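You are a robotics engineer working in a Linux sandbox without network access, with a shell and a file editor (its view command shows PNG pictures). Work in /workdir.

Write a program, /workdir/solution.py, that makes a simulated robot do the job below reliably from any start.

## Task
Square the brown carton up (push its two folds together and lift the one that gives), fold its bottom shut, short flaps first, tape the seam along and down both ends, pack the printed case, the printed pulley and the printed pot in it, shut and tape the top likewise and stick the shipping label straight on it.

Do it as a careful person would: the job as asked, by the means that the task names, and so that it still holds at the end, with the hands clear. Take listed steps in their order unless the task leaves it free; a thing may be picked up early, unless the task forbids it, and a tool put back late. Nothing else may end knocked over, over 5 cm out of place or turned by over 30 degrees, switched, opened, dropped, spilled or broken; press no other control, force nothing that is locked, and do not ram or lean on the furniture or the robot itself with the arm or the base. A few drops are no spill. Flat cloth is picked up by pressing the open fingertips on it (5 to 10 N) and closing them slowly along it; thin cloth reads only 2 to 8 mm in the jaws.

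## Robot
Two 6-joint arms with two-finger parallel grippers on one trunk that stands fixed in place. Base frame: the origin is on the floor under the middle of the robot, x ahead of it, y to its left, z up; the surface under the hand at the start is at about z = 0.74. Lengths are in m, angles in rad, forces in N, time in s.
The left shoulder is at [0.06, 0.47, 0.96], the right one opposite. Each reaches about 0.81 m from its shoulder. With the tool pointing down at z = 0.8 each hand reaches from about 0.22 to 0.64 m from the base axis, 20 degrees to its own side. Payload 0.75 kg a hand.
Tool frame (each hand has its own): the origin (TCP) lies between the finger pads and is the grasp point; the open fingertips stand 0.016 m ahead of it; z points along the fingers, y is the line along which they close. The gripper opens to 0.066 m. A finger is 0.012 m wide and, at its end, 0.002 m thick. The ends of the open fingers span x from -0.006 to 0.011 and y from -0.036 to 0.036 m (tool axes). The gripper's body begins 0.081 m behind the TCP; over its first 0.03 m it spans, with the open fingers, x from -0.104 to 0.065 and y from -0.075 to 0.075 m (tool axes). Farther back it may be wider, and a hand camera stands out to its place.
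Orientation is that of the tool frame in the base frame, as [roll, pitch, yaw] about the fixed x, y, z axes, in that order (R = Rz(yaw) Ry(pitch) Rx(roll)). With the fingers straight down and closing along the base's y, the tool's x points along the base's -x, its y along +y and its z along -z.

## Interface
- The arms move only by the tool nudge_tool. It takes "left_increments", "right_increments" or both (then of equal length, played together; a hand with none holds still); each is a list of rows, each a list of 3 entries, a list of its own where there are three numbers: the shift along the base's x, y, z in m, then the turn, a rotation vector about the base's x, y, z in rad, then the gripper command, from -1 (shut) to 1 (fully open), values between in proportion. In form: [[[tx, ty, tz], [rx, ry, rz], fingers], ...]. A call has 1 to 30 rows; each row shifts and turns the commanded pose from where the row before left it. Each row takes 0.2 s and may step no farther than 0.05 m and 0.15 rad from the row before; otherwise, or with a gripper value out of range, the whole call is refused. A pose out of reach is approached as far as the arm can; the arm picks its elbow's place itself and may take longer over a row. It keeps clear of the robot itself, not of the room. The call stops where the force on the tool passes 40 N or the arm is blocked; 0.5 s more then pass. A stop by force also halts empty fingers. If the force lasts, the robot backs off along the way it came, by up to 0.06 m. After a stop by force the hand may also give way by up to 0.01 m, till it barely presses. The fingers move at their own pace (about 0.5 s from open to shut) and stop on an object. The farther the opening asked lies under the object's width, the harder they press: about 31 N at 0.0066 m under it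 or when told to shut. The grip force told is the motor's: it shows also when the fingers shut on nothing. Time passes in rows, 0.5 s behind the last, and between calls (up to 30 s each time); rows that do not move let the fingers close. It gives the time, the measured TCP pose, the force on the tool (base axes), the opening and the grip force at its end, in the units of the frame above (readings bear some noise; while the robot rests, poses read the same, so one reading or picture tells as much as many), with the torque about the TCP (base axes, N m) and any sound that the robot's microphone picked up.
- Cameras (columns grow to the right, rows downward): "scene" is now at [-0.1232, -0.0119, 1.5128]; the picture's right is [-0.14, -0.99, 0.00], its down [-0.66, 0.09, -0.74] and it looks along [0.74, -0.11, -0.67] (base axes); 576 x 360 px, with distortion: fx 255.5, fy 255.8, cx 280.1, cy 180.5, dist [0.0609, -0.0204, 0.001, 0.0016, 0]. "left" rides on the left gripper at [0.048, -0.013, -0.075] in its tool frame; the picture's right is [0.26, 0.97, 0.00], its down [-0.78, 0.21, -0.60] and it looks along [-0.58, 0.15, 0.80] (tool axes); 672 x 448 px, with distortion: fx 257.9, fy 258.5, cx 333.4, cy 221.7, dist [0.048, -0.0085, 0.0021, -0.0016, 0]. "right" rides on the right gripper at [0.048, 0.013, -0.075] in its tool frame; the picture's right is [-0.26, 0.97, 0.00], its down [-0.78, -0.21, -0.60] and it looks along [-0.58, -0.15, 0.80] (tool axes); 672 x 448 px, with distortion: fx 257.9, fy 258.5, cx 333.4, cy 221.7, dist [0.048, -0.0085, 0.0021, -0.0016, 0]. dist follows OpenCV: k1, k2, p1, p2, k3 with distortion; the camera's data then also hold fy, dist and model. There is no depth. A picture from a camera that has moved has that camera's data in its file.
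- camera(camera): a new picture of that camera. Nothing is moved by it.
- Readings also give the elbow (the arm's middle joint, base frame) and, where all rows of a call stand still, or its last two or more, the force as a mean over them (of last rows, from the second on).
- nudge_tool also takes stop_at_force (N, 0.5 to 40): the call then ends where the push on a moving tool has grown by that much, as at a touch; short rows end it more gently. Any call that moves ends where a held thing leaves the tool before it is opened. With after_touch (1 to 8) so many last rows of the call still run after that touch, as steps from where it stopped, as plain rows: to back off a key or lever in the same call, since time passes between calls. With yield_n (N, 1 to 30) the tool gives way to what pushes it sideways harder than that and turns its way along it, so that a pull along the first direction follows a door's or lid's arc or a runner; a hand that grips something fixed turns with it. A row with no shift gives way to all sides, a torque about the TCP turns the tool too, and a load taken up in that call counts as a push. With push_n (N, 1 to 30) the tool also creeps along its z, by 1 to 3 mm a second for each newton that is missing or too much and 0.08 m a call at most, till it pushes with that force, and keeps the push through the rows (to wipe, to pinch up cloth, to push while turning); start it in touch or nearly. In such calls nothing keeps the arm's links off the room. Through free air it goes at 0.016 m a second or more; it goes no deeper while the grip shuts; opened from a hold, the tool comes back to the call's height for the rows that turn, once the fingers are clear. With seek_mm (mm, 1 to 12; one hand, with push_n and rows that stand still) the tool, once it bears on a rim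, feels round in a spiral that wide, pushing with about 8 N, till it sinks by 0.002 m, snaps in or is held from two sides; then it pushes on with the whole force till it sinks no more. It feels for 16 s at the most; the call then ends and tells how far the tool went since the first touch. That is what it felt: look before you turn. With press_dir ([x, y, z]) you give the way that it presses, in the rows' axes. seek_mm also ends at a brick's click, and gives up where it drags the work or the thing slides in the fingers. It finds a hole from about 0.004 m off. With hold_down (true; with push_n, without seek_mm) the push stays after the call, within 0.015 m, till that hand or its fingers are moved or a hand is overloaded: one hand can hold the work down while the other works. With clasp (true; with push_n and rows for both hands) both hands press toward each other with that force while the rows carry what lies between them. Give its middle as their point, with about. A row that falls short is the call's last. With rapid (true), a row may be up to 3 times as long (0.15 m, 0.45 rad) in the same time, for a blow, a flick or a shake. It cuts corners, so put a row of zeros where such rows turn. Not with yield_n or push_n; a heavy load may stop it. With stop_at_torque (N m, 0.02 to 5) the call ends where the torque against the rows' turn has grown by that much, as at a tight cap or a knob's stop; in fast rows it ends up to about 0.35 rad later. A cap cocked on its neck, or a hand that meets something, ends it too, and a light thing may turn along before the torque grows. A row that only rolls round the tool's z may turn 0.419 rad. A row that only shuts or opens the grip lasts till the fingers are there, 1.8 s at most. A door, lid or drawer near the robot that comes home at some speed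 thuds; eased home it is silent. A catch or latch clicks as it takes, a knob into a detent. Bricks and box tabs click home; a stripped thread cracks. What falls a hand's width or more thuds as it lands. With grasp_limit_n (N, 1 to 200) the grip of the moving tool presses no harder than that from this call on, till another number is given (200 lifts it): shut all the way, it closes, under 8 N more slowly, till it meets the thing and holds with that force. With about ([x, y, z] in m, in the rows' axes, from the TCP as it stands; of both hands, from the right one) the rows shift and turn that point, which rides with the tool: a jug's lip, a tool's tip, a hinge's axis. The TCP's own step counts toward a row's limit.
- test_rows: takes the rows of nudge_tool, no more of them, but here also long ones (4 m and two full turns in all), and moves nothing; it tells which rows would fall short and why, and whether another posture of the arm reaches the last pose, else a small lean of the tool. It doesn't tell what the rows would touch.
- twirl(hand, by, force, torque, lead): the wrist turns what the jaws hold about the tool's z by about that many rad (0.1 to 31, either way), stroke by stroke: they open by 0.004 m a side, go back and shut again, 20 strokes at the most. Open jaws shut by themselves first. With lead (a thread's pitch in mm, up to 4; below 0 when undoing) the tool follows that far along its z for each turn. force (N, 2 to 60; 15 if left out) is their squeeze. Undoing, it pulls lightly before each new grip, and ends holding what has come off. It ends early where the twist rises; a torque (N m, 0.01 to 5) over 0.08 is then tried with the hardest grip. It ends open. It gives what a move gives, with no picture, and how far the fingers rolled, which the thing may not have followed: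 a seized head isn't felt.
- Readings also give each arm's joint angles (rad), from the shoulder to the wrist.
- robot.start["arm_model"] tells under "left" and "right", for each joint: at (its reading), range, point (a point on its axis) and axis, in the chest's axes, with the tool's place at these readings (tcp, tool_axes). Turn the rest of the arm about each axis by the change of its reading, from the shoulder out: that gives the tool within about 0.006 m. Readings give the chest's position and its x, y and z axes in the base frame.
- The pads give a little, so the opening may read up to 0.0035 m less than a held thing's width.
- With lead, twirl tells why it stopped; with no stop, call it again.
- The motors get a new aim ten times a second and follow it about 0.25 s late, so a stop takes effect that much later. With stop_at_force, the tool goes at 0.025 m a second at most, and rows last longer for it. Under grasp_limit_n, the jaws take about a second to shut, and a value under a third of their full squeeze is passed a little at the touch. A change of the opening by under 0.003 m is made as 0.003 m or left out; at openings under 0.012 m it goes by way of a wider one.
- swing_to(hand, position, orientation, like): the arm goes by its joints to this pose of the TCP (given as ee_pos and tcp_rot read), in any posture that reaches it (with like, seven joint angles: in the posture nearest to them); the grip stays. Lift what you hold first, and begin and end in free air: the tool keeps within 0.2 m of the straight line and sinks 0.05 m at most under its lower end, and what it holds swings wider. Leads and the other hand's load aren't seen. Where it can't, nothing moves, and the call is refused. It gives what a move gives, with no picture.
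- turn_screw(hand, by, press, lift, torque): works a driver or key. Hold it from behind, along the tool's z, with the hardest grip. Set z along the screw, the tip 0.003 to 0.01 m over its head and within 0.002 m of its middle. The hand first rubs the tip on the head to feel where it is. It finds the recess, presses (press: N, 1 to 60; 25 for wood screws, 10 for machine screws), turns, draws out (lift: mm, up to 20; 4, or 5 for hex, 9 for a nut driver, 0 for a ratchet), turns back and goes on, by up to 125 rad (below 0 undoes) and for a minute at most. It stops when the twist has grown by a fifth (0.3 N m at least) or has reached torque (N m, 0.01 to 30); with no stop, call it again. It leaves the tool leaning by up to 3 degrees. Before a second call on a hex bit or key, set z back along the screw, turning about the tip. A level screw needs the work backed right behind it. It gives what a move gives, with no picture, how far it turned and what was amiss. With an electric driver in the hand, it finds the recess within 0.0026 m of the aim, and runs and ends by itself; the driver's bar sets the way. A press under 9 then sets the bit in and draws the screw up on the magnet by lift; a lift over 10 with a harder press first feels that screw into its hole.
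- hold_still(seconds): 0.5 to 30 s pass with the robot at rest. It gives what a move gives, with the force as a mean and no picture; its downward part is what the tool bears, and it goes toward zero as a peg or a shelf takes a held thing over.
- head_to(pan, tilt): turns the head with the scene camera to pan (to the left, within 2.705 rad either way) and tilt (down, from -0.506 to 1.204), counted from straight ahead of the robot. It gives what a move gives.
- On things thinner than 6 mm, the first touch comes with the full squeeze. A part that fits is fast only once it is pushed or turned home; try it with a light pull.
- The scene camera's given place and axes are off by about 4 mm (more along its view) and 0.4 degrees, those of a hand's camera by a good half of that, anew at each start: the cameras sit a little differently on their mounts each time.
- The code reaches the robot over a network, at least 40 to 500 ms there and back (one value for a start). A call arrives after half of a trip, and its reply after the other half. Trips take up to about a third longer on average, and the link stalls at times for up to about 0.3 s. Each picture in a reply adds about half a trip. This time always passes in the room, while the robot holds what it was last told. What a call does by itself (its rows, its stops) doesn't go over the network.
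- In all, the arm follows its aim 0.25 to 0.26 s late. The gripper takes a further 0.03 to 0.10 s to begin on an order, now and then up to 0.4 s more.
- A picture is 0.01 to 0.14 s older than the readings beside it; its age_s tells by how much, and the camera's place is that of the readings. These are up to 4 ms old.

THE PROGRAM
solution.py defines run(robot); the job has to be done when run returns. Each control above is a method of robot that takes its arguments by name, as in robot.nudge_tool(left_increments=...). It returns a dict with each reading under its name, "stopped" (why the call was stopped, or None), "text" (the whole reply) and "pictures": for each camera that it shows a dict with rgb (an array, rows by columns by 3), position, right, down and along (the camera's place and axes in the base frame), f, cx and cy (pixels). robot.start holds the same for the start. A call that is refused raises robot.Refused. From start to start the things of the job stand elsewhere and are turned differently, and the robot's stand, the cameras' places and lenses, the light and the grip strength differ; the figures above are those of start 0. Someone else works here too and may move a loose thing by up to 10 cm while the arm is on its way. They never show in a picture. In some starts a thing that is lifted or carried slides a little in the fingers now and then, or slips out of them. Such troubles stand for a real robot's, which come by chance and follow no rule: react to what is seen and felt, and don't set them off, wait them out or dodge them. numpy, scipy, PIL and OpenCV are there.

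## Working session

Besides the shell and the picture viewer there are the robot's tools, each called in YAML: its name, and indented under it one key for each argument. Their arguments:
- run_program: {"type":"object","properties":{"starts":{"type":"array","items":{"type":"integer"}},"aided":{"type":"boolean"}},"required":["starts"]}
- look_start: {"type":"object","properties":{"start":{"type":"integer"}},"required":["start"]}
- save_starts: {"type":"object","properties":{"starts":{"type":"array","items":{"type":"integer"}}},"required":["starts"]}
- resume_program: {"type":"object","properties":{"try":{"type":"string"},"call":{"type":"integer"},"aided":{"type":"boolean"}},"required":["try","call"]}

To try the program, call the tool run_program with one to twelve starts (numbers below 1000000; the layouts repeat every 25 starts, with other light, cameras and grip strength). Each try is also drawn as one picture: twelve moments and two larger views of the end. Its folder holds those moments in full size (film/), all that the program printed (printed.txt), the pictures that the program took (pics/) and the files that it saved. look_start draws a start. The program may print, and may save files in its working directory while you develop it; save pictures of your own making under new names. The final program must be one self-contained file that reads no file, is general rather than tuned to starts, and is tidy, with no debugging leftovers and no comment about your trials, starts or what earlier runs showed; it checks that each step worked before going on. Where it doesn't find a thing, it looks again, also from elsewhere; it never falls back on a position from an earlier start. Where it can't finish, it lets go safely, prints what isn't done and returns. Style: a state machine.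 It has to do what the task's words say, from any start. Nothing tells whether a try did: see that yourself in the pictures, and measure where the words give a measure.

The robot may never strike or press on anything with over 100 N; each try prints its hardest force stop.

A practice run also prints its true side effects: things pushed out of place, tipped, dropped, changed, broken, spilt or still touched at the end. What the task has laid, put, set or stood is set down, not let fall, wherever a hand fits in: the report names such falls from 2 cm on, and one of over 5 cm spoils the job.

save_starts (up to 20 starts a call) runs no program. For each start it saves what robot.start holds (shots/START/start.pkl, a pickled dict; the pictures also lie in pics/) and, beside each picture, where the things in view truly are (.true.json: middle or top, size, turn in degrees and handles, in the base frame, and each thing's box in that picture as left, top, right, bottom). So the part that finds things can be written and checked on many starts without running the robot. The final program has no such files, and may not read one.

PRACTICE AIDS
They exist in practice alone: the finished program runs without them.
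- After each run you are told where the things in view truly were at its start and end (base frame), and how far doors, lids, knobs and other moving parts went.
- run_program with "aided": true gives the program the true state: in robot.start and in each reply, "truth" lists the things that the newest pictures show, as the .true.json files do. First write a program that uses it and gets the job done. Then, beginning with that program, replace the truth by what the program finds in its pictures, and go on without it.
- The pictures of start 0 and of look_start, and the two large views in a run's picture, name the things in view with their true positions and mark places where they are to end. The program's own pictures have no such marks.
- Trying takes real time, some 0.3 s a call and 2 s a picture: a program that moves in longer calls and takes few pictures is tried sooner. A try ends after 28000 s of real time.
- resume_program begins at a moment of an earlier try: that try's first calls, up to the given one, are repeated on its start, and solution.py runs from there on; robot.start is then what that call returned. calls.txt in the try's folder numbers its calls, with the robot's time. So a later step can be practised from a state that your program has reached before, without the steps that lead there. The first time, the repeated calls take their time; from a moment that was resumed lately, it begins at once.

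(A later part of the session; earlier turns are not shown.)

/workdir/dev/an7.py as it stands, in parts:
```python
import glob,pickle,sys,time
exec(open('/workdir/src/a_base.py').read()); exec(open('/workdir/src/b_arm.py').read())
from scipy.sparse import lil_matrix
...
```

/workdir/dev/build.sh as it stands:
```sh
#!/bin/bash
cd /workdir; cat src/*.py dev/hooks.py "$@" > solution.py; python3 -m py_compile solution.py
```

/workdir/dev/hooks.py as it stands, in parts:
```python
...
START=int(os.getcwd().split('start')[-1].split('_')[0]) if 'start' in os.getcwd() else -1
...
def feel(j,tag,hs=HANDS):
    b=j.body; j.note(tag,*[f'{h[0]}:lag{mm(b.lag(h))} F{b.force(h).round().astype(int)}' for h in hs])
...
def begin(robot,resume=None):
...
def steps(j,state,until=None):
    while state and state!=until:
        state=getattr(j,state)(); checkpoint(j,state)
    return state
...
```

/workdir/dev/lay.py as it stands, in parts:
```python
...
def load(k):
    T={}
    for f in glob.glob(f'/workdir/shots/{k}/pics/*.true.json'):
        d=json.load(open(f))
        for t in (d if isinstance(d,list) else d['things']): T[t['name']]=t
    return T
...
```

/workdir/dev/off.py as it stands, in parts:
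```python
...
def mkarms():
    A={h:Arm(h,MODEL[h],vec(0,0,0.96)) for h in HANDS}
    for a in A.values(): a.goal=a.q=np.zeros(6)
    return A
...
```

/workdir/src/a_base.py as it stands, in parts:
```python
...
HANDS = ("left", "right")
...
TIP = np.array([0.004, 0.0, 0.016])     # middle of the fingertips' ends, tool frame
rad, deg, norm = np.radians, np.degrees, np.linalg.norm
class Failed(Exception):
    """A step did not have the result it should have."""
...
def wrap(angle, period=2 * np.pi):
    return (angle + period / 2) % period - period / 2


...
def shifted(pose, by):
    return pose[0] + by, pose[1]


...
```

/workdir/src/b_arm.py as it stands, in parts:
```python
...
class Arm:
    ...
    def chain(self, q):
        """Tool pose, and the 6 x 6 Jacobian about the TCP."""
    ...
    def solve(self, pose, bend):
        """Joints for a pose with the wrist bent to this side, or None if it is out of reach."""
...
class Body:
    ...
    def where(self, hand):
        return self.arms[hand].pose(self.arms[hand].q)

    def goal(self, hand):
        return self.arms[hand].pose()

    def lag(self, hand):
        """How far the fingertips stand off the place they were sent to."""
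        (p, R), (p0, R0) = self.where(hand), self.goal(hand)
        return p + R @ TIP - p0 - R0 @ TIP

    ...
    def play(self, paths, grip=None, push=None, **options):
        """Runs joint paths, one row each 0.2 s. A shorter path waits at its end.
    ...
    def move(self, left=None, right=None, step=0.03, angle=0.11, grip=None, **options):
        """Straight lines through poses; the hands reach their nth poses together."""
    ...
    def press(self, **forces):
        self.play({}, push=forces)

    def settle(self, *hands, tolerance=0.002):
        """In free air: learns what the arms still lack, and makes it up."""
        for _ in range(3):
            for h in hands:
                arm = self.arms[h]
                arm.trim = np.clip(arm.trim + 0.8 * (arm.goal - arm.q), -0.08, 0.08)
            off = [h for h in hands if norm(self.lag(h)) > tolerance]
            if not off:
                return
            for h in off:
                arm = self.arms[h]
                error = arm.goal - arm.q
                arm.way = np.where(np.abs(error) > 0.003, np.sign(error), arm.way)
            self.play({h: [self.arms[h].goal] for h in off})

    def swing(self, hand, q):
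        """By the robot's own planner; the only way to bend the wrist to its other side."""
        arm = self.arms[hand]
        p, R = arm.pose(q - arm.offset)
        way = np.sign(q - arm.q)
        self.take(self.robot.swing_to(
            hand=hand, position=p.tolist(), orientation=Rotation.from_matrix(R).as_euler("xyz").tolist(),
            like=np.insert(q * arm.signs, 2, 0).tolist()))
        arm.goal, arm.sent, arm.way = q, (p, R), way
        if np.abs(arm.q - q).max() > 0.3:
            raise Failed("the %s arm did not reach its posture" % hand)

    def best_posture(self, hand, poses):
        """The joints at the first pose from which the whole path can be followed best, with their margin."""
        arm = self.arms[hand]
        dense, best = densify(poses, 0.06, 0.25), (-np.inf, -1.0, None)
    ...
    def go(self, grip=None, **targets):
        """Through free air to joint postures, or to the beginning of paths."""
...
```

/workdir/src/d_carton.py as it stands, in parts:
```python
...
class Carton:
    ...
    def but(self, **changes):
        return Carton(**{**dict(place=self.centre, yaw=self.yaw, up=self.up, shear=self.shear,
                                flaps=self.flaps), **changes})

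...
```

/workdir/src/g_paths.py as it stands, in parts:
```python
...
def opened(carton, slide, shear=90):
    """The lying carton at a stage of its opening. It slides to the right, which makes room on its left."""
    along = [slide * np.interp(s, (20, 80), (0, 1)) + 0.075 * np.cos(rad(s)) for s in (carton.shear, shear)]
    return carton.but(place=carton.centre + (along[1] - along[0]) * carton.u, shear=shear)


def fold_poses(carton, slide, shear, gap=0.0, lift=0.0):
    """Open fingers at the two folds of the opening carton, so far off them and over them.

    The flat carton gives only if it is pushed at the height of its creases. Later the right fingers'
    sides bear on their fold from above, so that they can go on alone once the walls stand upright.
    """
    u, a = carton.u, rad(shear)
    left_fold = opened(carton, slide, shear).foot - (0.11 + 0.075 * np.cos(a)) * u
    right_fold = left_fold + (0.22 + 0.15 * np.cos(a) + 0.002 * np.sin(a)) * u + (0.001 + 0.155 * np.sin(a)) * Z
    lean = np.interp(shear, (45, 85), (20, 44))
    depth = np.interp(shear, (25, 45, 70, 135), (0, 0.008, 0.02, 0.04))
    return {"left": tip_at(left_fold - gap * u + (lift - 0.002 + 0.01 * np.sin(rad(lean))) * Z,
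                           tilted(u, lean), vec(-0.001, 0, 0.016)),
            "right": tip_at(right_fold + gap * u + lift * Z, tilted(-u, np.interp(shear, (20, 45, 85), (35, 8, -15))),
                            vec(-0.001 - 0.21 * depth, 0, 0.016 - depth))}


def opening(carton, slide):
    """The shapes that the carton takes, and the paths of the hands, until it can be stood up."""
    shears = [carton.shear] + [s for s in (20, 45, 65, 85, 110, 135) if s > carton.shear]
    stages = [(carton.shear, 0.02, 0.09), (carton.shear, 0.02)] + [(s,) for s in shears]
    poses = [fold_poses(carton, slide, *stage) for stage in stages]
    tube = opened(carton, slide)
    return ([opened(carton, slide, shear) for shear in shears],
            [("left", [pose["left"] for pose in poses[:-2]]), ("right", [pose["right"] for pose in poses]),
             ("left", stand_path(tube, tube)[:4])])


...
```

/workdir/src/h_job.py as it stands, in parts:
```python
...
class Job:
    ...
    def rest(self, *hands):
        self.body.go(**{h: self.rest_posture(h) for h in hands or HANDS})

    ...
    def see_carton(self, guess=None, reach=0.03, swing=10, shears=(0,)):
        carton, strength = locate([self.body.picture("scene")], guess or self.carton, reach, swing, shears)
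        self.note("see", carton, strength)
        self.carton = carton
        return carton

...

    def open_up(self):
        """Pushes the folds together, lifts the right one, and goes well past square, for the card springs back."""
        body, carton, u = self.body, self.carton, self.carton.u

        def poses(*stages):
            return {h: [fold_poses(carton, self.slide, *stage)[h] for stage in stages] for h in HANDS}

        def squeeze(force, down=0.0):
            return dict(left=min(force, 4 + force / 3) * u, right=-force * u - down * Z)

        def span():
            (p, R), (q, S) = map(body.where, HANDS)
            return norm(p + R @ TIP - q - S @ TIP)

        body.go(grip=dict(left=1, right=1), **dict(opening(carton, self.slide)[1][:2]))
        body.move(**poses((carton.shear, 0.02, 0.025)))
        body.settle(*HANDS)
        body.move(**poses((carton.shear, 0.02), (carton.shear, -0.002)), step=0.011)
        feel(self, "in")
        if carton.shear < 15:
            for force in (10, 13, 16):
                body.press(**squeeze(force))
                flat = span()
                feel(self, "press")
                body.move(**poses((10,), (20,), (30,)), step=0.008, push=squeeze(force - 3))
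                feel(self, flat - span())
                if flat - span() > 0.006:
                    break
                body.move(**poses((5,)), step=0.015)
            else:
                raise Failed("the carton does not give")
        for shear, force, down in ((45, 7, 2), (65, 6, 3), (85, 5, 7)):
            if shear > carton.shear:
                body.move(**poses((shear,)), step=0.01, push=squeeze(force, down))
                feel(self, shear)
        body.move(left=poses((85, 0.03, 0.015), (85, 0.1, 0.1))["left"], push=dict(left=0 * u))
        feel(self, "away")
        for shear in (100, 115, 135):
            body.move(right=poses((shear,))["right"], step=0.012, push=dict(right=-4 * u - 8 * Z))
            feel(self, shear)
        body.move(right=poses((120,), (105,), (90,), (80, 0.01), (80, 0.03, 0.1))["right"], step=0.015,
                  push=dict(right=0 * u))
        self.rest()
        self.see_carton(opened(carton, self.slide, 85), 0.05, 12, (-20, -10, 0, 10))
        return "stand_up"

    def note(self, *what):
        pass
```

run_program:
  starts: [1,9,20,11]
  aided: true

```text
start 1: the program crashed; ended at 98 s after 50 calls; force stops 1, the hardest at 40 N; side effects: carton right is still touched; picture: runs/067_start1/film.png
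truly, at the start (base frame, m): brown carton middle [0.452, -0.015, 0.742], turned -88.0 degrees; printed case middle [0.542, 0.395, 0.763], turned -153.0 degrees; brown carton inside top [0.407, -0.016, 0.818], turned -88.0 degrees; printed pulley middle [0.576, 0.306, 0.764], turned -159.0 degrees; printed pot middle [0.609, 0.218, 0.769], turned -159.0 degrees; shipping label middle [0.654, -0.294, 0.815], turned -97.0 degrees; brown carton back bottom flap middle [0.368, -0.168, 0.751], turned to 0.0 degrees (shut 90.0, open 0.0); brown carton back wall middle [0.457, -0.165, 0.751], turned to 178.0 degrees (shut 90.0, open 0.0); brown carton front bottom flap middle [0.363, -0.018, 0.742], turned to 0.0 degrees (shut 90.0, open 0.0); brown carton left bottom flap middle [0.366, 0.017, 0.748], turned to 0.0 degrees (shut 90.0, open 0.0); brown carton left wall middle [0.451, 0.02, 0.748], turned to 2.0 degrees (shut 90.0, open 0.0); parts board middle [0.576, 0.306, 0.744], turned -159.0 degrees; brown carton back top flap middle [0.546, -0.162, 0.751], turned to 0.0 degrees (shut 90.0, open 0.0); brown carton left top flap middle [0.535, 0.023, 0.748], turned to 0.0 degrees (shut 90.0, open 0.0); brown carton front top flap middle [0.541, -0.012, 0.742], turned to 0.0 degrees (shut 90.0, open 0.0)
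truly, at the end (base frame, m): brown carton middle [0.456, -0.118, 0.742], turned -82.0 degrees; printed case middle [0.542, 0.395, 0.763], turned -153.0 degrees; brown carton inside top [0.412, -0.124, 0.818], turned -82.0 degrees; printed pulley middle [0.576, 0.306, 0.764], turned -159.0 degrees; printed pot middle [0.609, 0.218, 0.769], turned -159.0 degrees; shipping label middle [0.654, -0.294, 0.815], turned -97.0 degrees; brown carton right wall middle [0.464, -0.175, 0.798], turned to 135.0 degrees (shut 90.0, open 0.0); brown carton left wall middle [0.434, 0.045, 0.796], turned to 135.0 degrees (shut 90.0, open 0.0); brown carton left top flap middle [0.518, 0.056, 0.796], turned to 0.0 degrees (shut 90.0, open 0.0); brown carton back wall middle [0.442, -0.013, 0.852], turned to 45.0 degrees (shut 90.0, open 0.0); brown carton right top flap middle [0.548, -0.164, 0.798], turned to 0.0 degrees (shut 90.0, open 0.0); brown carton right bottom flap middle [0.379, -0.187, 0.798], turned to 0.0 degrees (shut 90.0, open 0.0); brown carton left bottom flap middle [0.35, 0.034, 0.795], turned to 0.0 degrees (shut 90.0, open 0.0); brown carton back top flap middle [0.53, -0.001, 0.852], turned to 0.0 degrees (shut 90.0, open 0.0); brown carton back bottom flap middle [0.354, -0.024, 0.851], turned to 0.0 degrees (shut 90.0, open 0.0); brown carton front top flap middle [0.544, -0.106, 0.742], turned to 0.0 degrees (shut 90.0, open 0.0)
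truly, parts that move: brown carton back bottom flap turns from 90 (shut) to 0 (open) degrees: 0 at the start, 0 to 0 on the way, 0 at the end; brown carton back wall turns from 90 (shut) to 0 (open) degrees: 178 at the start, 45 to 178 on the way, 45 at the end; brown carton front bottom flap turns from 90 (shut) to 0 (open) degrees: 0 at the start, 0 to 1.3 on the way, 1.3 at the end; brown carton left bottom flap turns from 90 (shut) to 0 (open) degrees: 0 at the start, 0 to 0 on the way, 0 at the end; brown carton left wall turns from 90 (shut) to 0 (open) degrees: 2 at the start, 2 to 135 on the way, 135 at the end; brown carton back top flap turns from 90 (shut) to 0 (open) degrees: 0 at the start, 0 to 0 on the way, 0 at the end; brown carton left top flap turns from 90 (shut) to 0 (open) degrees: 0 at the start, 0 to 0 on the way, 0 at the end; brown carton front top flap turns from 90 (shut) to 0 (open) degrees: 0 at the start, 0 to 0 on the way, 0 at the end
#29 survey [601, 391] 0.522 0.32 [-7 -4  0] 
== #29 t=43 place_flat
#29 goal C[450 -80]y-88s2 0.1 
#37 see C[451 -81]y-86s2 0.536  T:[456 -81 747] y-87 s2 u_z-0.00 v_z-0.01
== #37 t=74 open_up
#41 in l:lag[6 5 0] F[-9 12  8] r:lag[ 7 -8  3] F[ -5 -10  10]  T:[456 -81 747] y-87 s2 u_z-0.00 v_z-0.01
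#42 press l:lag[7 4 1] F[-8 20  8] r:lag[ 6 -5  3] F[ -7 -20   6]  T:[455 -80 747] y-87 s2 u_z-0.00 v_z-0.01
#43 0.0116 l:lag[7 6 1] F[-10  23   8] r:lag[3 1 4] F[ -1 -11  -3]  T:[457 -83 782] y-87 s30 u_z-0.00 v_z0.00
#44 45 l:lag[9 9 1] F[-9 23  4] r:lag[2 1 6] F[ -1 -11   1]  T:[459 -95 796] y-87 s44 u_z-0.00 v_z-0.00
#45 65 l:lag[12 11  2] F[ 1 18 13] r:lag[ 6 -4 10] F[ -7 -16  13]  T:[ 459 -111  810] y-88 s60 u_z-0.02 v_z0.01
#46 85 l:lag[13 12  2] F[ 2 18 11] r:lag[ 6  1 20] F[ -6 -13  22]  T:[ 460 -111  821] y-88 s80 u_z-0.03 v_z0.00
#47 away l:lag[ 2  2 -4] F[ 9 -6 -6] r:lag[ 6  2 21] F[ -2 -10  24]  T:[ 454 -108  817] y-85 s79 u_z-0.00 v_z0.00
#48 100 l:lag[ 1  3 -5] F[ 8 -5 -6] r:lag[ 5 10 30] F[-6 -7 27]  T:[452 -86 818] y-85 s96 u_z-0.00 v_z0.01
#49 115 l:lag[ 1  3 -4] F[ 7 -5 -5] r:lag[-7 16  3] F[ 0  1 11]  T:[439 -89 796] y-83 s135 u_z0.00 v_z0.00
Traceback (most recent call last):
  File "solution.py", line 1208, in run
    j,st=begin(robot); b=j.body; steps(j,st,'stand_up')
                                 ~~~~~^^^^^^^^^^^^^^^^^
  File "solution.py", line 1198, in steps
    state=getattr(j,state)(); checkpoint(j,state)
  File "solution.py", line 1097, in open_up
    body.move(right=poses((shear,))["right"], step=0.012, push=dict(right=-4 * u - 8 * Z))
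    ~~~~~~~~~^^^^^^^^^^^^^^^^^^^^^^^^^^^^^^^^^^^^^^^^^^^^^^^^^^^^^^^^^^^^^^^^^^^^^^^^^^^^^
  File "solution.py", line 290, in move
    self.play(paths, grip, **options)
    ~~~~~~~~~^^^^^^^^^^^^^^^^^^^^^^^^
  File "solution.py", line 271, in play
    raise Failed("an arm was stopped: %s" % (self.reply["stopped"] or "out of reach"))
<run_path>.Failed: an arm was stopped: stopped in row 5 (right hand): the force on the tool passed its limit at 40 N (the readings are from after the stop); the commanded pose is now the measured one

start 9: the program crashed; ended at 121 s after 52 calls; force stops 1, the hardest at 40 N; side effects: carton right is still touched; picture: runs/067_start9/film.png
truly, at the start (base frame, m): brown carton middle [0.394, -0.103, 0.742], turned -89.0 degrees; printed case middle [0.413, 0.246, 0.763], turned -13.0 degrees; brown carton inside top [0.35, -0.104, 0.818], turned -89.0 degrees; printed pulley middle [0.444, 0.335, 0.764], turned -19.0 degrees; printed pot middle [0.474, 0.425, 0.769], turned -19.0 degrees; shipping label middle [0.663, -0.28, 0.815], turned -104.0 degrees; brown carton left bottom flap middle [0.309, -0.069, 0.748], turned to 0.0 degrees (shut 90.0, open 0.0); brown carton left wall middle [0.394, -0.068, 0.748], turned to 2.0 degrees (shut 90.0, open 0.0); brown carton front bottom flap middle [0.305, -0.104, 0.742], turned to 0.0 degrees (shut 90.0, open 0.0); parts board middle [0.444, 0.335, 0.744], turned -19.0 degrees; brown carton left top flap middle [0.479, -0.067, 0.748], turned to 0.0 degrees (shut 90.0, open 0.0); brown carton back bottom flap middle [0.307, -0.254, 0.751], turned to 0.0 degrees (shut 90.0, open 0.0); brown carton front top flap middle [0.483, -0.102, 0.742], turned to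 0.0 degrees (shut 90.0, open 0.0); brown carton back wall middle [0.396, -0.253, 0.751], turned to 178.0 degrees (shut 90.0, open 0.0); brown carton back top flap middle [0.485, -0.252, 0.751], turned to 0.0 degrees (shut 90.0, open 0.0)
truly, at the end (base frame, m): brown carton middle [0.412, -0.186, 0.742], turned -84.0 degrees; printed case middle [0.413, 0.246, 0.763], turned -13.0 degrees; brown carton inside top [0.368, -0.191, 0.818], turned -84.0 degrees; printed pulley middle [0.444, 0.335, 0.764], turned -19.0 degrees; printed pot middle [0.474, 0.425, 0.769], turned -19.0 degrees; shipping label middle [0.663, -0.28, 0.815], turned -104.0 degrees; brown carton right wall middle [0.418, -0.244, 0.798], turned to 135.0 degrees (shut 90.0, open 0.0); brown carton left wall middle [0.394, -0.023, 0.795], turned to 135.0 degrees (shut 90.0, open 0.0); brown carton back wall middle [0.4, -0.081, 0.851], turned to 45.0 degrees (shut 90.0, open 0.0); brown carton right bottom flap middle [0.334, -0.254, 0.798], turned to 0.1 degrees (shut 90.0, open 0.0); brown carton right top flap middle [0.503, -0.235, 0.798], turned to 0.1 degrees (shut 90.0, open 0.0); brown carton left top flap middle [0.478, -0.014, 0.796], turned to 0.0 degrees (shut 90.0, open 0.0); brown carton left bottom flap middle [0.309, -0.032, 0.795], turned to 0.0 degrees (shut 90.0, open 0.0); brown carton back bottom flap middle [0.312, -0.091, 0.851], turned to 0.0 degrees (shut 90.0, open 0.0); brown carton back top flap middle [0.488, -0.071, 0.852], turned to 0.0 degrees (shut 90.0, open 0.0); brown carton front bottom flap middle [0.324, -0.196, 0.742], turned to 1.0 degrees (shut 90.0, open 0.0)
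truly, parts that move: brown carton left bottom flap turns from 90 (shut) to 0 (open) degrees: 0 at the start, 0 to 0 on the way, 0 at the end; brown carton left wall turns from 90 (shut) to 0 (open) degrees: 2 at the start, 2 to 135 on the way, 135 at the end; brown carton front bottom flap turns from 90 (shut) to 0 (open) degrees: 0 at the start, 0 to 1 on the way, 1 at the end; brown carton left top flap turns from 90 (shut) to 0 (open) degrees: 0 at the start, 0 to 0 on the way, 0 at the end; brown carton back bottom flap turns from 90 (shut) to 0 (open) degrees: 0 at the start, 0 to 0 on the way, 0 at the end; brown carton front top flap turns from 90 (shut) to 0 (open) degrees: 0 at the start, 0 to 0.1 on the way, 0.1 at the end; brown carton back wall turns from 90 (shut) to 0 (open) degrees: 178 at the start, 45 to 178 on the way, 45 at the end; brown carton back top flap turns from 90 (shut) to 0 (open) degrees: 0 at the start, 0 to 0 on the way, 0 at the end
#29 survey [555, 619] 0.509 0.313 [2 2 0] 
== #29 t=48 place_flat
#29 goal C[ 400 -130]y-89s2 0.1 
#38 see C[ 399 -132]y-86s2 0.506  T:[ 398 -133  747] y-87 s2 u_z0.01 v_z0.00
== #38 t=94 open_up
#43 in l:lag[2 1 3] F[-9 14  4] r:lag[ 1 -7 -1] F[-2 -4  6]  T:[ 398 -137  747] y-86 s2 u_z0.01 v_z0.00
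#44 press l:lag[2 1 2] F[-10  25   4] r:lag[ 2 -6 -1] F[  1 -16   3]  T:[ 398 -136  747] y-86 s2 u_z0.00 v_z0.00
#45 0.0116 l:lag[3 0 2] F[-10  20   1] r:lag[ 1 -2  2] F[-2 -9 -3]  T:[ 401 -142  783] y-86 s31 u_z0.00 v_z-0.00
#46 45 l:lag[5 2 1] F[-10  23   3] r:lag[ 0 -4  3] F[ -2 -11  -1]  T:[ 402 -156  796] y-86 s44 u_z-0.00 v_z0.00
#47 65 l:lag[8 5 2] F[ 2 14  7] r:lag[ 3 -7  8] F[ -8 -14  10]  T:[ 406 -169  810] y-86 s60 u_z-0.01 v_z0.00
#48 85 l:lag[12  9  1] F[ 3 18  8] r:lag[ 6 -7 16] F[ -7 -15  26]  T:[ 409 -170  820] y-86 s77 u_z-0.03 v_z0.00
#49 away l:lag[ 2 -1  0] F[ 8 -8 -6] r:lag[ 8 -6 16] F[ -5 -13  25]  T:[ 406 -168  817] y-84 s76 u_z-0.00 v_z0.00
#50 100 l:lag[1 0 1] F[ 7 -7 -7] r:lag[ 4  4 26] F[-9 -7 32]  T:[ 403 -144  818] y-84 s94 u_z-0.00 v_z0.00
#51 115 l:lag[0 1 0] F[ 6 -6 -6] r:lag[ 0 20 31] F[-8  2 33]  T:[ 400 -119  812] y-84 s114 u_z-0.00 v_z0.01
Traceback (most recent call last):
  File "solution.py", line 1208, in run
    j,st=begin(robot); b=j.body; steps(j,st,'stand_up')
                                 ~~~~~^^^^^^^^^^^^^^^^^
  File "solution.py", line 1198, in steps
    state=getattr(j,state)(); checkpoint(j,state)
  File "solution.py", line 1097, in open_up
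    body.move(right=poses((shear,))["right"], step=0.012, push=dict(right=-4 * u - 8 * Z))
    ~~~~~~~~~^^^^^^^^^^^^^^^^^^^^^^^^^^^^^^^^^^^^^^^^^^^^^^^^^^^^^^^^^^^^^^^^^^^^^^^^^^^^^
  File "solution.py", line 290, in move
    self.play(paths, grip, **options)
    ~~~~~~~~~^^^^^^^^^^^^^^^^^^^^^^^^
  File "solution.py", line 271, in play
    raise Failed("an arm was stopped: %s" % (self.reply["stopped"] or "out of reach"))
<run_path>.Failed: an arm was stopped: stopped in row 5 (right hand): the force on the tool passed its limit at 40 N (the readings are from after the stop); the commanded pose is now the measured one

start 20: the program ran to its end; ended at 99 s after 47 calls; force stops 0; side effects: none; picture: runs/067_start20/film.png
truly, at the start (base frame, m): brown carton middle [0.434, -0.011, 0.742], turned -108.0 degrees; printed case middle [0.376, 0.247, 0.763], turned -36.0 degrees; brown carton inside top [0.392, 0.003, 0.818], turned -108.0 degrees; printed pulley middle [0.439, 0.317, 0.764], turned -42.0 degrees; printed pot middle [0.502, 0.388, 0.769], turned -42.0 degrees; shipping label middle [0.613, -0.273, 0.815], turned -68.0 degrees; red tape gun middle [0.444, -0.451, 0.769], turned 0.0 degrees; parts board middle [0.439, 0.317, 0.744], turned -42.0 degrees; brown carton left bottom flap middle [0.364, 0.049, 0.748], turned to 0.0 degrees (shut 90.0, open 0.0); brown carton front bottom flap middle [0.35, 0.016, 0.742], turned to 0.0 degrees (shut 90.0, open 0.0); brown carton left wall middle [0.445, 0.022, 0.748], turned to 2.0 degrees (shut 90.0, open 0.0); brown carton left top flap middle [0.526, -0.004, 0.748], turned to 0.0 degrees (shut 90.0, open 0.0); brown carton front top flap middle [0.519, -0.038, 0.742], turned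 to 0.0 degrees (shut 90.0, open 0.0); brown carton back bottom flap middle [0.304, -0.126, 0.751], turned to 0.0 degrees (shut 90.0, open 0.0)
truly, at the end (base frame, m): brown carton middle [0.431, -0.024, 0.742], turned -106.0 degrees; printed case middle [0.376, 0.247, 0.763], turned -36.0 degrees; brown carton inside top [0.388, -0.012, 0.818], turned -106.0 degrees; printed pulley middle [0.439, 0.317, 0.764], turned -42.0 degrees; printed pot middle [0.502, 0.388, 0.769], turned -42.0 degrees; shipping label middle [0.613, -0.273, 0.815], turned -68.0 degrees; red tape gun middle [0.444, -0.451, 0.769], turned 0.0 degrees
truly, parts that move: brown carton left bottom flap turns from 90 (shut) to 0 (open) degrees: 0 at the start, 0 to 0 on the way, 0 at the end; brown carton front bottom flap turns from 90 (shut) to 0 (open) degrees: 0 at the start, 0 to 0.3 on the way, 0.3 at the end; brown carton left wall turns from 90 (shut) to 0 (open) degrees: 2 at the start, 2 to 2 on the way, 2 at the end; brown carton left top flap turns from 90 (shut) to 0 (open) degrees: 0 at the start, 0 to 0 on the way, 0 at the end; brown carton front top flap turns from 90 (shut) to 0 (open) degrees: 0 at the start, 0 to 0.1 on the way, 0.1 at the end; brown carton back bottom flap turns from 90 (shut) to 0 (open) degrees: 0 at the start, 0 to 0 on the way, 0 at the end; brown carton back top flap turns from 90 (shut) to 0 (open) degrees: 0 at the start, 0 to 0 on the way, 0 at the end; brown carton back wall turns from 90 (shut) to 0 (open) degrees: 178 at the start, 178 to 178 on the way, 178 at the end
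#29 survey [1070, 720] 0.467 0.345 [10 -4  0] 
== #29 t=44 place_flat
#29 goal C[418 -87]y-108s2 0.1 
== #29 t=44 open_up
#35 in l:lag[2 4 6] F[-11  12   5] r:lag[2 0 1] F[-8 -8  7]  T:[413 -77 747] y-108 s2 u_z-0.00 v_z-0.01
#36 press l:lag[ 3 -1 10] F[-7 18  7] r:lag[3 4 2] F[ -9 -14   6]  T:[418 -75 747] y-107 s2 u_z0.00 v_z-0.00
#37 0.0292 l:lag[ -9 -16  10] F[-12  12   4] r:lag[3 8 5] F[ 1  1 -9]  T:[415 -71 747] y-108 s2 u_z-0.00 v_z-0.01
#38 45 l:lag[-10 -15  11] F[-13  12   2] r:lag[ 3 11  4] F[-7 -4  1]  T:[414 -74 747] y-108 s2 u_z-0.00 v_z-0.01
#39 65 l:lag[ -8 -13  11] F[ 1 -1  5] r:lag[1 9 1] F[-7 -7  0]  T:[413 -86 747] y-107 s2 u_z-0.00 v_z-0.01
#40 85 l:lag[ -5 -10  12] F[ 1 -1  4] r:lag[-3  8 -4] F[-8 -7  0]  T:[ 410 -104  747] y-106 s2 u_z-0.00 v_z-0.01
#41 away l:lag[ 0 -2  0] F[13 -7 -4] r:lag[-2  9 -3] F[-7 -7  0]  T:[411 -96 747] y-106 s2 u_z-0.00 v_z-0.01
#42 100 l:lag[-1 -1  0] F[12 -7 -5] r:lag[-4  7 -5] F[-8 -9 -1]  T:[411 -96 747] y-106 s2 u_z-0.00 v_z-0.01
#43 115 l:lag[-1 -1  0] F[10 -6 -5] r:lag[-4  7 -6] F[-7 -9  0]  T:[411 -96 747] y-106 s2 u_z-0.00 v_z-0.01
#44 135 l:lag[-1  0  0] F[ 9 -5 -4] r:lag[-3  5 -5] F[ -9 -11   1]  T:[411 -96 747] y-106 s2 u_z-0.00 v_z-0.01
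#47 see C[ 387 -165]y-111s96 0.221 
== #47 t=99 stand_up

start 11: the program crashed; ended at 93 s after 41 calls; force stops 1, the hardest at 40 N; side effects: none; picture: runs/067_start11/film.png
truly, at the start (base frame, m): brown carton middle [0.369, -0.047, 0.742], turned -83.0 degrees; printed case middle [0.399, 0.246, 0.763], turned -71.0 degrees; brown carton inside top [0.325, -0.052, 0.818], turned -83.0 degrees; printed pulley middle [0.491, 0.268, 0.764], turned -77.0 degrees; printed pot middle [0.583, 0.29, 0.769], turned -77.0 degrees; shipping label middle [0.557, -0.312, 0.815], turned -107.0 degrees; brown carton left wall middle [0.365, -0.012, 0.748], turned to 2.0 degrees (shut 90.0, open 0.0); brown carton front bottom flap middle [0.281, -0.058, 0.742], turned to 0.0 degrees (shut 90.0, open 0.0); brown carton left bottom flap middle [0.281, -0.023, 0.748], turned to 0.0 degrees (shut 90.0, open 0.0); brown carton back wall middle [0.389, -0.195, 0.751], turned to 178.0 degrees (shut 90.0, open 0.0); brown carton back bottom flap middle [0.301, -0.207, 0.751], turned to 0.0 degrees (shut 90.0, open 0.0); brown carton left top flap middle [0.449, -0.001, 0.748], turned to 0.0 degrees (shut 90.0, open 0.0); brown carton front top flap middle [0.458, -0.035, 0.742], turned to 0.0 degrees (shut 90.0, open 0.0); brown carton back top flap middle [0.477, -0.184, 0.751], turned to 0.0 degrees (shut 90.0, open 0.0); parts board middle [0.491, 0.268, 0.744], turned -77.0 degrees; label feeder middle [0.582, -0.319, 0.777], turned -107.0 degrees
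truly, at the end (base frame, m): printed case middle [0.399, 0.246, 0.763], turned -71.0 degrees; brown carton inside top [0.35, -0.037, 0.818], turned -100.0 degrees; printed pulley middle [0.491, 0.268, 0.764], turned -77.0 degrees; printed pot middle [0.583, 0.29, 0.769], turned -77.0 degrees; shipping label middle [0.557, -0.312, 0.815], turned -107.0 degrees; brown carton left wall middle [0.4, -0.01, 0.748], turned to 2.0 degrees (shut 90.0, open 0.0); brown carton right wall middle [0.363, -0.227, 0.744], turned to 2.0 degrees (shut 90.0, open 0.0); brown carton left top flap middle [0.484, -0.024, 0.748], turned to 0.0 degrees (shut 90.0, open 0.0); brown carton right top flap middle [0.447, -0.241, 0.744], turned to 0.0 degrees (shut 90.0, open 0.0); brown carton left bottom flap middle [0.316, 0.005, 0.748], turned to 0.0 degrees (shut 90.0, open 0.0); brown carton back wall middle [0.369, -0.192, 0.751], turned to 178.0 degrees (shut 90.0, open 0.0); brown carton right bottom flap middle [0.28, -0.212, 0.744], turned to 0.0 degrees (shut 90.0, open 0.0); brown carton front top flap middle [0.482, -0.059, 0.742], turned to 0.1 degrees (shut 90.0, open 0.0); brown carton back top flap middle [0.457, -0.207, 0.751], turned to 0.0 degrees (shut 90.0, open 0.0); brown carton front bottom flap middle [0.306, -0.029, 0.742], turned to 0.1 degrees (shut 90.0, open 0.0); brown carton back bottom flap middle [0.282, -0.177, 0.751], turned to 0.0 degrees (shut 90.0, open 0.0)
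truly, parts that move: brown carton left wall turns from 90 (shut) to 0 (open) degrees: 2 at the start, 2 to 2 on the way, 2 at the end; brown carton front bottom flap turns from 90 (shut) to 0 (open) degrees: 0 at the start, 0 to 0.1 on the way, 0.1 at the end; brown carton left bottom flap turns from 90 (shut) to 0 (open) degrees: 0 at the start, 0 to 0 on the way, 0 at the end; brown carton back wall turns from 90 (shut) to 0 (open) degrees: 178 at the start, 178 to 178 on the way, 178 at the end; brown carton back bottom flap turns from 90 (shut) to 0 (open) degrees: 0 at the start, 0 to 0 on the way, 0 at the end; brown carton left top flap turns from 90 (shut) to 0 (open) degrees: 0 at the start, 0 to 0 on the way, 0 at the end; brown carton front top flap turns from 90 (shut) to 0 (open) degrees: 0 at the start, 0 to 0.1 on the way, 0.1 at the end; brown carton back top flap turns from 90 (shut) to 0 (open) degrees: 0 at the start, 0 to 0 on the way, 0 at the end
#29 survey [607, 739] 0.453 0.306 [ 7 -3  0] 
== #29 t=50 place_flat
#29 goal C[ 380 -120]y-101s2 0.1 
#37 see C[ 387 -115]y-100s2 0.52  T:[ 382 -115  747] y-99 s2 u_z-0.00 v_z-0.01
== #37 t=82 open_up
Traceback (most recent call last):
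  File "solution.py", line 1208, in run
    j,st=begin(robot); b=j.body; steps(j,st,'stand_up')
                                 ~~~~~^^^^^^^^^^^^^^^^^
  File "solution.py", line 1198, in steps
    state=getattr(j,state)(); checkpoint(j,state)
  File "solution.py", line 1076, in open_up
    body.move(**poses((carton.shear, 0.02), (carton.shear, -0.002)), step=0.011)
    ~~~~~~~~~^^^^^^^^^^^^^^^^^^^^^^^^^^^^^^^^^^^^^^^^^^^^^^^^^^^^^^^^^^^^^^^^^^^
  File "solution.py", line 290, in move
    self.play(paths, grip, **options)
    ~~~~~~~~~^^^^^^^^^^^^^^^^^^^^^^^^
  File "solution.py", line 271, in play
    raise Failed("an arm was stopped: %s" % (self.reply["stopped"] or "out of reach"))
<run_path>.Failed: an arm was stopped: stopped in row 6 (right hand): the force on the tool passed its limit at 40 N (the readings are from after the stop); the commanded pose is now the measured one
```

```bash
cd /workdir; cat > /tmp/k4.py <<'EOF'
exec(open('/workdir/dev/off.py').read())
arms=mkarms()
for run in sys.argv[1:]:
  D={h:[] for h in HANDS}
  with open(f'runs/{run}/log.pkl','rb') as f:
    while True:
        try: h,sent,q,F,M,way=pickle.load(f)
        except EOFError: break
        a=arms[h]; qc=a.solve(sent,np.sign(q[4]))
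        if qc is None or abs(wrap(qc-q)).max()>0.2: continue
        D[h].append((wrap(qc-q),a.chain(q)[1][2],way,q))
  for h in HANDS:
    dq,L,way,q=map(np.array,zip(*D[h][3:12]))
    o=[]
    for k in range(6):
        A=np.c_[way[:,k],L[:,k]] if 0<k<5 else np.c_[way[:,k],np.ones(len(dq))]
        c=np.linalg.lstsq(A,dq[:,k],rcond=None)[0]; o.append(f'{1e3*c[0]:.0f}/{1e3*c[1]:.0f}~{1e3*np.std(A@c-dq[:,k]):.1f}')
    print(run,h,*o)
    if run==sys.argv[1]:
        for d,l,w,q in D[h][3:19]: print('   ',(1e3*d).round().astype(int),w.round(1),l[1:5])
EOF
OMP_NUM_THREADS=1 python3 /tmp/k4.py 067_start20 067_start1 067_start9 067_start11 060_start17 2>&1 | head -60
```

```text
067_start20 left 3/0~1.8 17/49~6.9 8/5~7.3 3/114~1.7 5/67~4.1 7/-2~3.7
    [  2  -1 -11  -5  -8   4] [ 1.  1. -1. -1. -1.  1.] [-0.44 -0.31 -0.02 -0.02]
    [ -3  -8 -11   0   5  -9] [-1.  1. -1.  1.  1. -1.] [-0.44 -0.26 -0.    0.04]
    [  6 -43   4  -8  -6  10] [ 1. -1.  1. -1. -1.  1.] [-0.48 -0.31 -0.03 -0.01]
    [ -5 -12  -2   5 -14 -12] [-1.  1. -1.  1. -1. -1.] [-0.57 -0.34 -0.01 -0.04]
    [ -2 -58  22 -10 -15  10] [-1. -1.  1. -1. -1.  1.] [-0.56 -0.35 -0.05 -0.05]
    [ -3 -38   2   3  -2  -4] [-1. -1.  1.  1. -1. -1.] [-0.43 -0.32 -0.02 -0.02]
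    [  1 -29  -4   5  -4   1] [ 1. -1.  1.  1. -1.  1.] [-0.39 -0.37  0.01 -0.07]
    [  2 -19 -11   0  -1   0] [ 1. -1. -1. -1.  1.  1.] [-0.27 -0.37  0.01 -0.09]
    [  0  -3 -14  -9  -6   5] [-1.  1. -1. -1. -1.  1.] [-0.54 -0.29 -0.06  0.  ]
    [  2  -9   5 -10  -6  14] [-1.  1.  1. -1. -1.  1.] [-0.54 -0.27 -0.05  0.  ]
    [  8 -14   7 -12  -4  13] [ 1.  1.  1. -1. -1.  1.] [-0.54 -0.27 -0.05  0.  ]
    [  6 -53   4  -8   0   3] [ 1. -1.  1. -1. -1.  1.] [-0.54 -0.27 -0.06  0.01]
    [  4 -51   1  -4   7   0] [ 1. -1.  1.  1.  1. -1.] [-0.54 -0.27 -0.05  0.01]
    [ -7  -4 -17  -4  -1   0] [-1.  1. -1.  1.  1. -1.] [-0.55 -0.27 -0.05  0.  ]
    [-33  -7  -6 -31  -5  -5] [-1.  1. -1.  1.  1. -1.] [-0.55 -0.28 -0.06  0.  ]
    [ -4 -10  -4  -1  -3  -3] [-1.  1. -1.  1.  1. -1.] [-0.56 -0.28 -0.06 -0.  ]
067_start20 right 6/-3~5.5 19/43~5.0 10/26~3.5 -0/95~5.6 3/43~3.5 3/-3~6.8
    [  4 -50   6   0 -12  -1] [ 1. -1.  1.  1. -1. -1.] [-0.55 -0.35  0.05 -0.05]
    [  5 -41   3  -5  -4  10] [ 1. -1.  1. -1. -1.  1.] [-0.43 -0.32  0.02 -0.02]
    [-10 -31  -4   5  -5 -13] [-1. -1.  1. -1. -1. -1.] [-0.39 -0.37 -0.02 -0.07]
    [ -1 -22  -1  -4  -2   0] [-1. -1.  1.  1.  1. -1.] [-0.3  -0.31  0.01 -0.01]
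    [ -7   3 -21   0  -1  -4] [-1.  1. -1.  1. -1. -1.] [-0.44 -0.31  0.02 -0.02]
    [  3  -1 -16  -2   8   4] [ 1.  1. -1. -1.  1.  1.] [-0.44 -0.26  0.    0.04]
    [ -4 -41  -3   6  -6  -6] [-1. -1.  1.  1. -1. -1.] [-0.48 -0.3   0.03 -0.01]
    [-22 -26   4   6  -2 -12] [-1. -1.  1. -1. -1.  1.] [-0.27 -0.37 -0.01 -0.09]
    [ -1   7 -14  14  -2 -11] [ 1.  1. -1.  1. -1. -1.] [-0.33 -0.24  0.06  0.04]
    [ 2 -1  1 13 -7 -2] [ 1.   1.   0.8  1.  -1.  -1. ] [-0.33 -0.17  0.04  0.09]
    [  3 -34  -1   9  -4  -3] [ 1.  -1.   0.8  1.  -1.  -1. ] [-0.33 -0.18  0.04  0.09]
    [  3 -32  -1   4  -1   0] [ 1.  -1.   0.8  1.  -1.  -1. ] [-0.33 -0.18  0.04  0.09]
    [  3 -32  -1   4  -1   0] [ 1.  -1.   0.8  1.  -1.  -1. ] [-0.33 -0.18  0.04  0.09]
    [  2   3 -15  -3   3   4] [ 1.  1. -1.  1. -1.  1.] [-0.35 -0.17  0.03  0.1 ]
    [ 13  -5 -20   9  22   7] [ 1.  1. -1.  1. -1.  1.] [-0.35 -0.17  0.03  0.1 ]
    [  4 -36 -13  -9   3  14] [ 1. -1. -1. -1.  1.  1.] [-0.36 -0.25  0.04 -0.01]
067_start1 left 4/2~3.9 18/47~7.6 9/8~7.0 3/107~2.9 4/93~4.7 7/-1~3.6
067_start1 right 4/-2~1.6 14/43~6.7 6/27~6.5 3/61~1.7 4/39~4.0 7/-0~1.9
067_start9 left 1/-1~2.6 17/46~5.6 8/15~3.4 3/18~5.8 4/71~2.2 6/-1~5.3
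067_start9 right 4/-1~2.4 15/49~3.8 8/12~2.6 3/24~2.7 2/37~2.8 6/-0~4.2
067_start11 left 3/2~1.7 17/46~7.5 7/9~4.2 2/36~1.7 2/84~3.0 6/-1~2.3
067_start11 right 3/-1~0.9 17/43~5.2 7/24~2.4 2/121~2.1 3/20~2.3 4/1~2.6
Traceback (most recent call last):
  File "/tmp/k4.py", line 5, in <module>
    with open(f'runs/{run}/log.pkl','rb') as f:
         ~~~~^^^^^^^^^^^^^^^^^^^^^^^^^^^^
FileNotFoundError: [Errno 2] No such file or directory: 'runs/060_start17/log.pkl'
```

```bash
cd /workdir; python3 - <<'EOF'
s=open('src/b_arm.py').read()
a=s.index("    def settle("); b=s.index("    def swing(")
s=s[:a]+'''    def settle(self, *hands, tolerance=0.002):
        """In free air: learns what the arms still lack, and makes it up."""
        for attempt in range(3):
            off = [h for h in hands if norm(self.lag(h)) > tolerance]
            if not off:
                return
            for h in off:
                arm = self.arms[h]
                error = arm.goal - arm.q
                wrong = np.abs(error) > 0.002
                # a joint that merely ran on at the end of a quick move tells nothing
                arm.trim = np.clip(arm.trim + 0.8 * error * wrong * ((error * arm.way > 0) | (attempt > 0)),
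                                   -0.08, 0.08)
                arm.way = np.where(wrong, np.sign(error), arm.way)
            self.play({h: [self.arms[h].goal] for h in off})

    def touch(self, *hands, way=-Z, step=0.0025, most=0.025):
        """Steps on until the hands bear on something."""
        free = {h: self.lag(h) @ way for h in hands}
        for _ in range(int(most / step)):
            before = {h: self.lag(h) @ way for h in free}
            self.move(**{h: shifted(self.goal(h), step * way) for h in free})
            now = {h: self.lag(h) @ way for h in free}
            free = {h: max(free[h], now[h]) for h in free
                    if before[h] - now[h] < 0.6 * step or min(free[h], 0) - now[h] < 0.003}
            if not free:
                return
        raise Failed("nothing was felt where something should be")

'''+s[b:]
open('src/b_arm.py','w').write(s)
s=open('src/g_paths.py').read()
s=s.replace("(0.001 + 0.155 * np.sin(a)) * Z","(0.0027 + 0.153 * np.sin(a)) * Z")
s=s.replace("np.interp(shear, (25, 45, 70, 135), (0, 0.008, 0.02, 0.04))","np.interp(shear, (25, 45, 85), (0, 0.008, 0.014))")
s=s.replace("(20, 45, 85), (35, 8, -15)","(20, 45, 85), (24, 5, -12)")
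s=s.replace("(lift - 0.002 + 0.01 * np.sin(rad(lean))) * Z","(lift + 0.01 * np.sin(rad(lean))) * Z")
s=s.replace("[(carton.shear, 0.02, 0.09), (carton.shear, 0.02)]","[(carton.shear, 0.025, 0.09), (carton.shear, 0.025)]")
open('src/g_paths.py','w').write(s)
s=open('src/h_job.py').read()
a=s.index("    def open_up("); b=s.index("    def note(self")
s=s[:a]+'''    def open_up(self):
        """Pushes the folds together, lifts the right one, and goes well past square, for the card springs back."""
        body, u = self.body, self.carton.u
        carton = self.carton.but(place=self.carton.centre - 0.012 * u)
        rise = dict(left=0.0, right=0.0)

        def poses(hand, *stages):
            return [shifted(fold_poses(carton, self.slide, *stage)[hand], rise[hand] * Z) for stage in stages]

        def height(hand, stage):
            return (body.where(hand)[0] - poses(hand, stage)[0][0])[2]

        def span():
            (p, R), (q, S) = map(body.where, HANDS)
            return norm(p + R @ TIP - q - S @ TIP)

        now = carton.shear
        body.go(grip=dict(left=0.2, right=0.2), **dict(opening(carton, self.slide)[1][:2]))
        body.move(left=poses("left", (now, 0, 0.025)), right=poses("right", (now, 0.04, 0.025)))
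        body.settle(*HANDS)
        body.move(left=poses("left", (now, 0, 0.004)), right=poses("right", (now, 0.04)), step=0.006)
        body.touch(*HANDS[:1 + (now < 8)])
        rise["left"] = height("left", (now,))
        feel(self, "touch")
        if now < 8:
            rise["right"] = height("right", (now,)) + 0.004
            print(rise)
            for gap in (0.03, 0.022, 0.014):
                body.move(right=poses("right", (now, gap)), step=0.005)
                arm = body.arms["right"]
                feel(self, gap, ["right"])
                arm.trim = arm.trim + 0.6 * (arm.goal - arm.q) * (gap > 0.02)
        body.move(right=poses("right", (now, -0.004)), step=0.008)
        feel(self, "in")
        if now < 15:
            for force in (11, 14, 17):
                body.press(left=5 * u - 2 * Z, right=-force * u)
                flat = span()
                feel(self, "press")
                body.move(right=poses("right", (10,), (20,)) + [shifted(
                    poses("right", (30,))[0], -self.slide / 6 * u)], step=0.008, push=dict(right=(2 - force) * u))
                feel(self, flat - span())
                if flat - span() > 0.006:
                    break
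                body.move(right=poses("right", (5,)), step=0.015)
            else:
                raise Failed("the carton does not give")
        rise["left"] += 0.001
        body.move(left=poses("left", (30,)), right=poses("right", (30,)), push=dict(left=7 * u))
        for shear, force, down in ((45, 7, 1), (65, 5, 1), (85, 4, 3)):
            if shear > now:
                body.move(**{h: poses(h, (shear,)) for h in HANDS}, step=0.012,
                          push=dict(left=(force + 2) * u, right=-force * u - down * Z))
                feel(self, shear)
        body.move(left=poses("left", (85, 0.03, 0.015), (85, 0.1, 0.1)), push=dict(left=0 * u))
        feel(self, "away")
        for shear in (100, 115, 125, 135):
            body.move(right=poses("right", (shear,)), step=0.012, push=dict(right=-2 * u - 3 * Z))
            feel(self, shear, ["right"])
        body.move(right=poses("right", (120,), (105,), (90,), (80, 0.01), (80, 0.03, 0.1)), step=0.015,
                  push=dict(right=0 * u))
        feel(self, "off", ["right"])
        self.rest()
        self.see_carton(opened(carton, self.slide, 85), 0.05, 12, (-20, -10, 0, 10))
        return "stand_up"

'''+s[b:]
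open('src/h_job.py','w').write(s)
EOF
cat > /tmp/x.py <<'EOF'
def run(robot):
    j,st=begin(robot,('067_start%d'%START,{1:37,9:38,20:29,11:37}[START])); steps(j,st,'stand_up')
EOF
dev/build.sh /tmp/x.py
```

```text
(no output)
```

resume_program:
  try: "runs/067_start20"
  call: 29
  aided: true

```text
start 20: the program ran to its end; ended at 94 s after 30 calls; force stops 0; side effects: none; picture: runs/068_start20/film.png
truly, at the start (base frame, m): brown carton middle [0.434, -0.011, 0.742], turned -108.0 degrees; printed case middle [0.376, 0.247, 0.763], turned -36.0 degrees; brown carton inside top [0.392, 0.003, 0.818], turned -108.0 degrees; printed pulley middle [0.439, 0.317, 0.764], turned -42.0 degrees; printed pot middle [0.502, 0.388, 0.769], turned -42.0 degrees; shipping label middle [0.613, -0.273, 0.815], turned -68.0 degrees; red tape gun middle [0.444, -0.451, 0.769], turned 0.0 degrees; parts board middle [0.439, 0.317, 0.744], turned -42.0 degrees; brown carton left bottom flap middle [0.364, 0.049, 0.748], turned to 0.0 degrees (shut 90.0, open 0.0); brown carton front bottom flap middle [0.35, 0.016, 0.742], turned to 0.0 degrees (shut 90.0, open 0.0); brown carton left wall middle [0.445, 0.022, 0.748], turned to 2.0 degrees (shut 90.0, open 0.0); brown carton left top flap middle [0.526, -0.004, 0.748], turned to 0.0 degrees (shut 90.0, open 0.0); brown carton front top flap middle [0.519, -0.038, 0.742], turned to 0.0 degrees (shut 90.0, open 0.0); brown carton back bottom flap middle [0.304, -0.126, 0.751], turned to 0.0 degrees (shut 90.0, open 0.0)
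truly, at the end (base frame, m): brown carton middle [0.391, -0.132, 0.742], turned -107.0 degrees; printed case middle [0.376, 0.247, 0.763], turned -36.0 degrees; printed pulley middle [0.439, 0.317, 0.764], turned -42.0 degrees; printed pot middle [0.502, 0.388, 0.769], turned -42.0 degrees; shipping label middle [0.613, -0.273, 0.815], turned -68.0 degrees; brown carton right top flap middle [0.437, -0.274, 0.817], turned to -0.0 degrees (shut 90.0, open 0.0); brown carton back wall middle [0.384, -0.154, 0.894], turned to 99.0 degrees (shut 90.0, open 0.0); brown carton back top flap middle [0.469, -0.18, 0.894], turned to 0.0 degrees (shut 90.0, open 0.0); brown carton right bottom flap middle [0.274, -0.225, 0.817], turned to -0.0 degrees (shut 90.0, open 0.0); brown carton back bottom flap middle [0.299, -0.128, 0.894], turned to 0.0 degrees (shut 90.0, open 0.0); red tape gun middle [0.444, -0.451, 0.769], turned 0.0 degrees
truly, parts that move: brown carton left bottom flap turns from 90 (shut) to 0 (open) degrees: 0 at the start, 0 to 0 on the way, 0 at the end; brown carton front bottom flap turns from 90 (shut) to 0 (open) degrees: 0 at the start, 0 to 0.1 on the way, 0.1 at the end; brown carton left wall turns from 90 (shut) to 0 (open) degrees: 2 at the start, 2 to 135 on the way, 81 at the end; brown carton left top flap turns from 90 (shut) to 0 (open) degrees: 0 at the start, 0 to 0 on the way, 0 at the end; brown carton front top flap turns from 90 (shut) to 0 (open) degrees: 0 at the start, 0 to 0.2 on the way, 0.1 at the end; brown carton back bottom flap turns from 90 (shut) to 0 (open) degrees: 0 at the start, 0 to 0 on the way, 0 at the end; brown carton back top flap turns from 90 (shut) to 0 (open) degrees: 0 at the start, 0 to 0 on the way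, 0 at the end; brown carton back wall turns from 90 (shut) to 0 (open) degrees: 178 at the start, 45 to 178 on the way, 99 at the end
#41 touch l:lag[ 4 -2 11] F[-8  7  8] r:lag[1 2 4] F[-12 -11  25]  T:[411 -82 747] y-108 s2 u_z0.01 v_z-0.00
{'left': np.float64(-0.0002615468755358119), 'right': np.float64(7.343607389986503e-05)}
#42 0.03 r:lag[-2  1 -1] F[ 0  0 -6]  T:[411 -82 747] y-108 s2 u_z0.01 v_z-0.00
#43 0.022 r:lag[1 0 1] F[-6 -4  4]  T:[411 -82 747] y-108 s2 u_z0.01 v_z-0.00
#44 0.014 r:lag[ 3 -2 -1] F[-6 -4  4]  T:[411 -82 747] y-108 s2 u_z0.01 v_z-0.00
#45 in l:lag[ 7  0 12] F[-6  8 12] r:lag[ 3 -8 -1] F[ -8 -16  12]  T:[416 -71 747] y-108 s2 u_z0.00 v_z-0.00
#46 press l:lag[10  2 11] F[-6 17 12] r:lag[ 5 -5 -1] F[-11 -23   9]  T:[418 -69 747] y-108 s2 u_z0.00 v_z-0.00
#47 0.0132 l:lag[10  2 11] F[-4 15 10] r:lag[5 2 4] F[ -3 -13  -3]  T:[422 -59 784] y-108 s32 u_z0.00 v_z-0.00
#49 45 l:lag[6 3 5] F[-9 24  2] r:lag[ 5 -1  4] F[-10 -16   7]  T:[410 -89 800] y-108 s46 u_z-0.03 v_z-0.00
#50 65 l:lag[6 5 4] F[7 9 2] r:lag[5 0 6] F[ -8 -13  11]  T:[406 -99 815] y-108 s65 u_z-0.04 v_z0.00
#51 85 l:lag[3 0 6] F[1 9 3] r:lag[ 5  2 11] F[ -5 -10  16]  T:[ 404 -101  825] y-108 s88 u_z-0.06 v_z-0.00
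#52 away l:lag[-1  0  1] F[12 -7 -5] r:lag[ 5  3 10] F[-7 -7 14]  T:[400 -99 819] y-106 s85 u_z-0.00 v_z-0.00
#53 100 r:lag[ 4  5 11] F[-3 -6 14]  T:[406 -80 817] y-106 s101 u_z-0.00 v_z0.00
#54 115 r:lag[ 3  6 11] F[-3 -3 11]  T:[411 -62 811] y-106 s116 u_z-0.00 v_z0.00
#55 125 r:lag[0 3 1] F[-8 -8  3]  T:[410 -61 798] y-106 s133 u_z-0.00 v_z-0.00
#56 135 r:lag[ 3 -2 13] F[-13 -16  15]  T:[419 -48 796] y-107 s135 u_z-0.00 v_z0.00
#57 off r:lag[ 2 -1 -2] F[ 0  1 -6]  T:[ 388 -142  818] y-107 s81 u_z0.00 v_z-0.00
#59 see C[ 388 -144]y-107s84 0.525  T:[ 388 -143  819] y-107 s81 u_z-0.01 v_z0.01
== #59 t=93 stand_up
```

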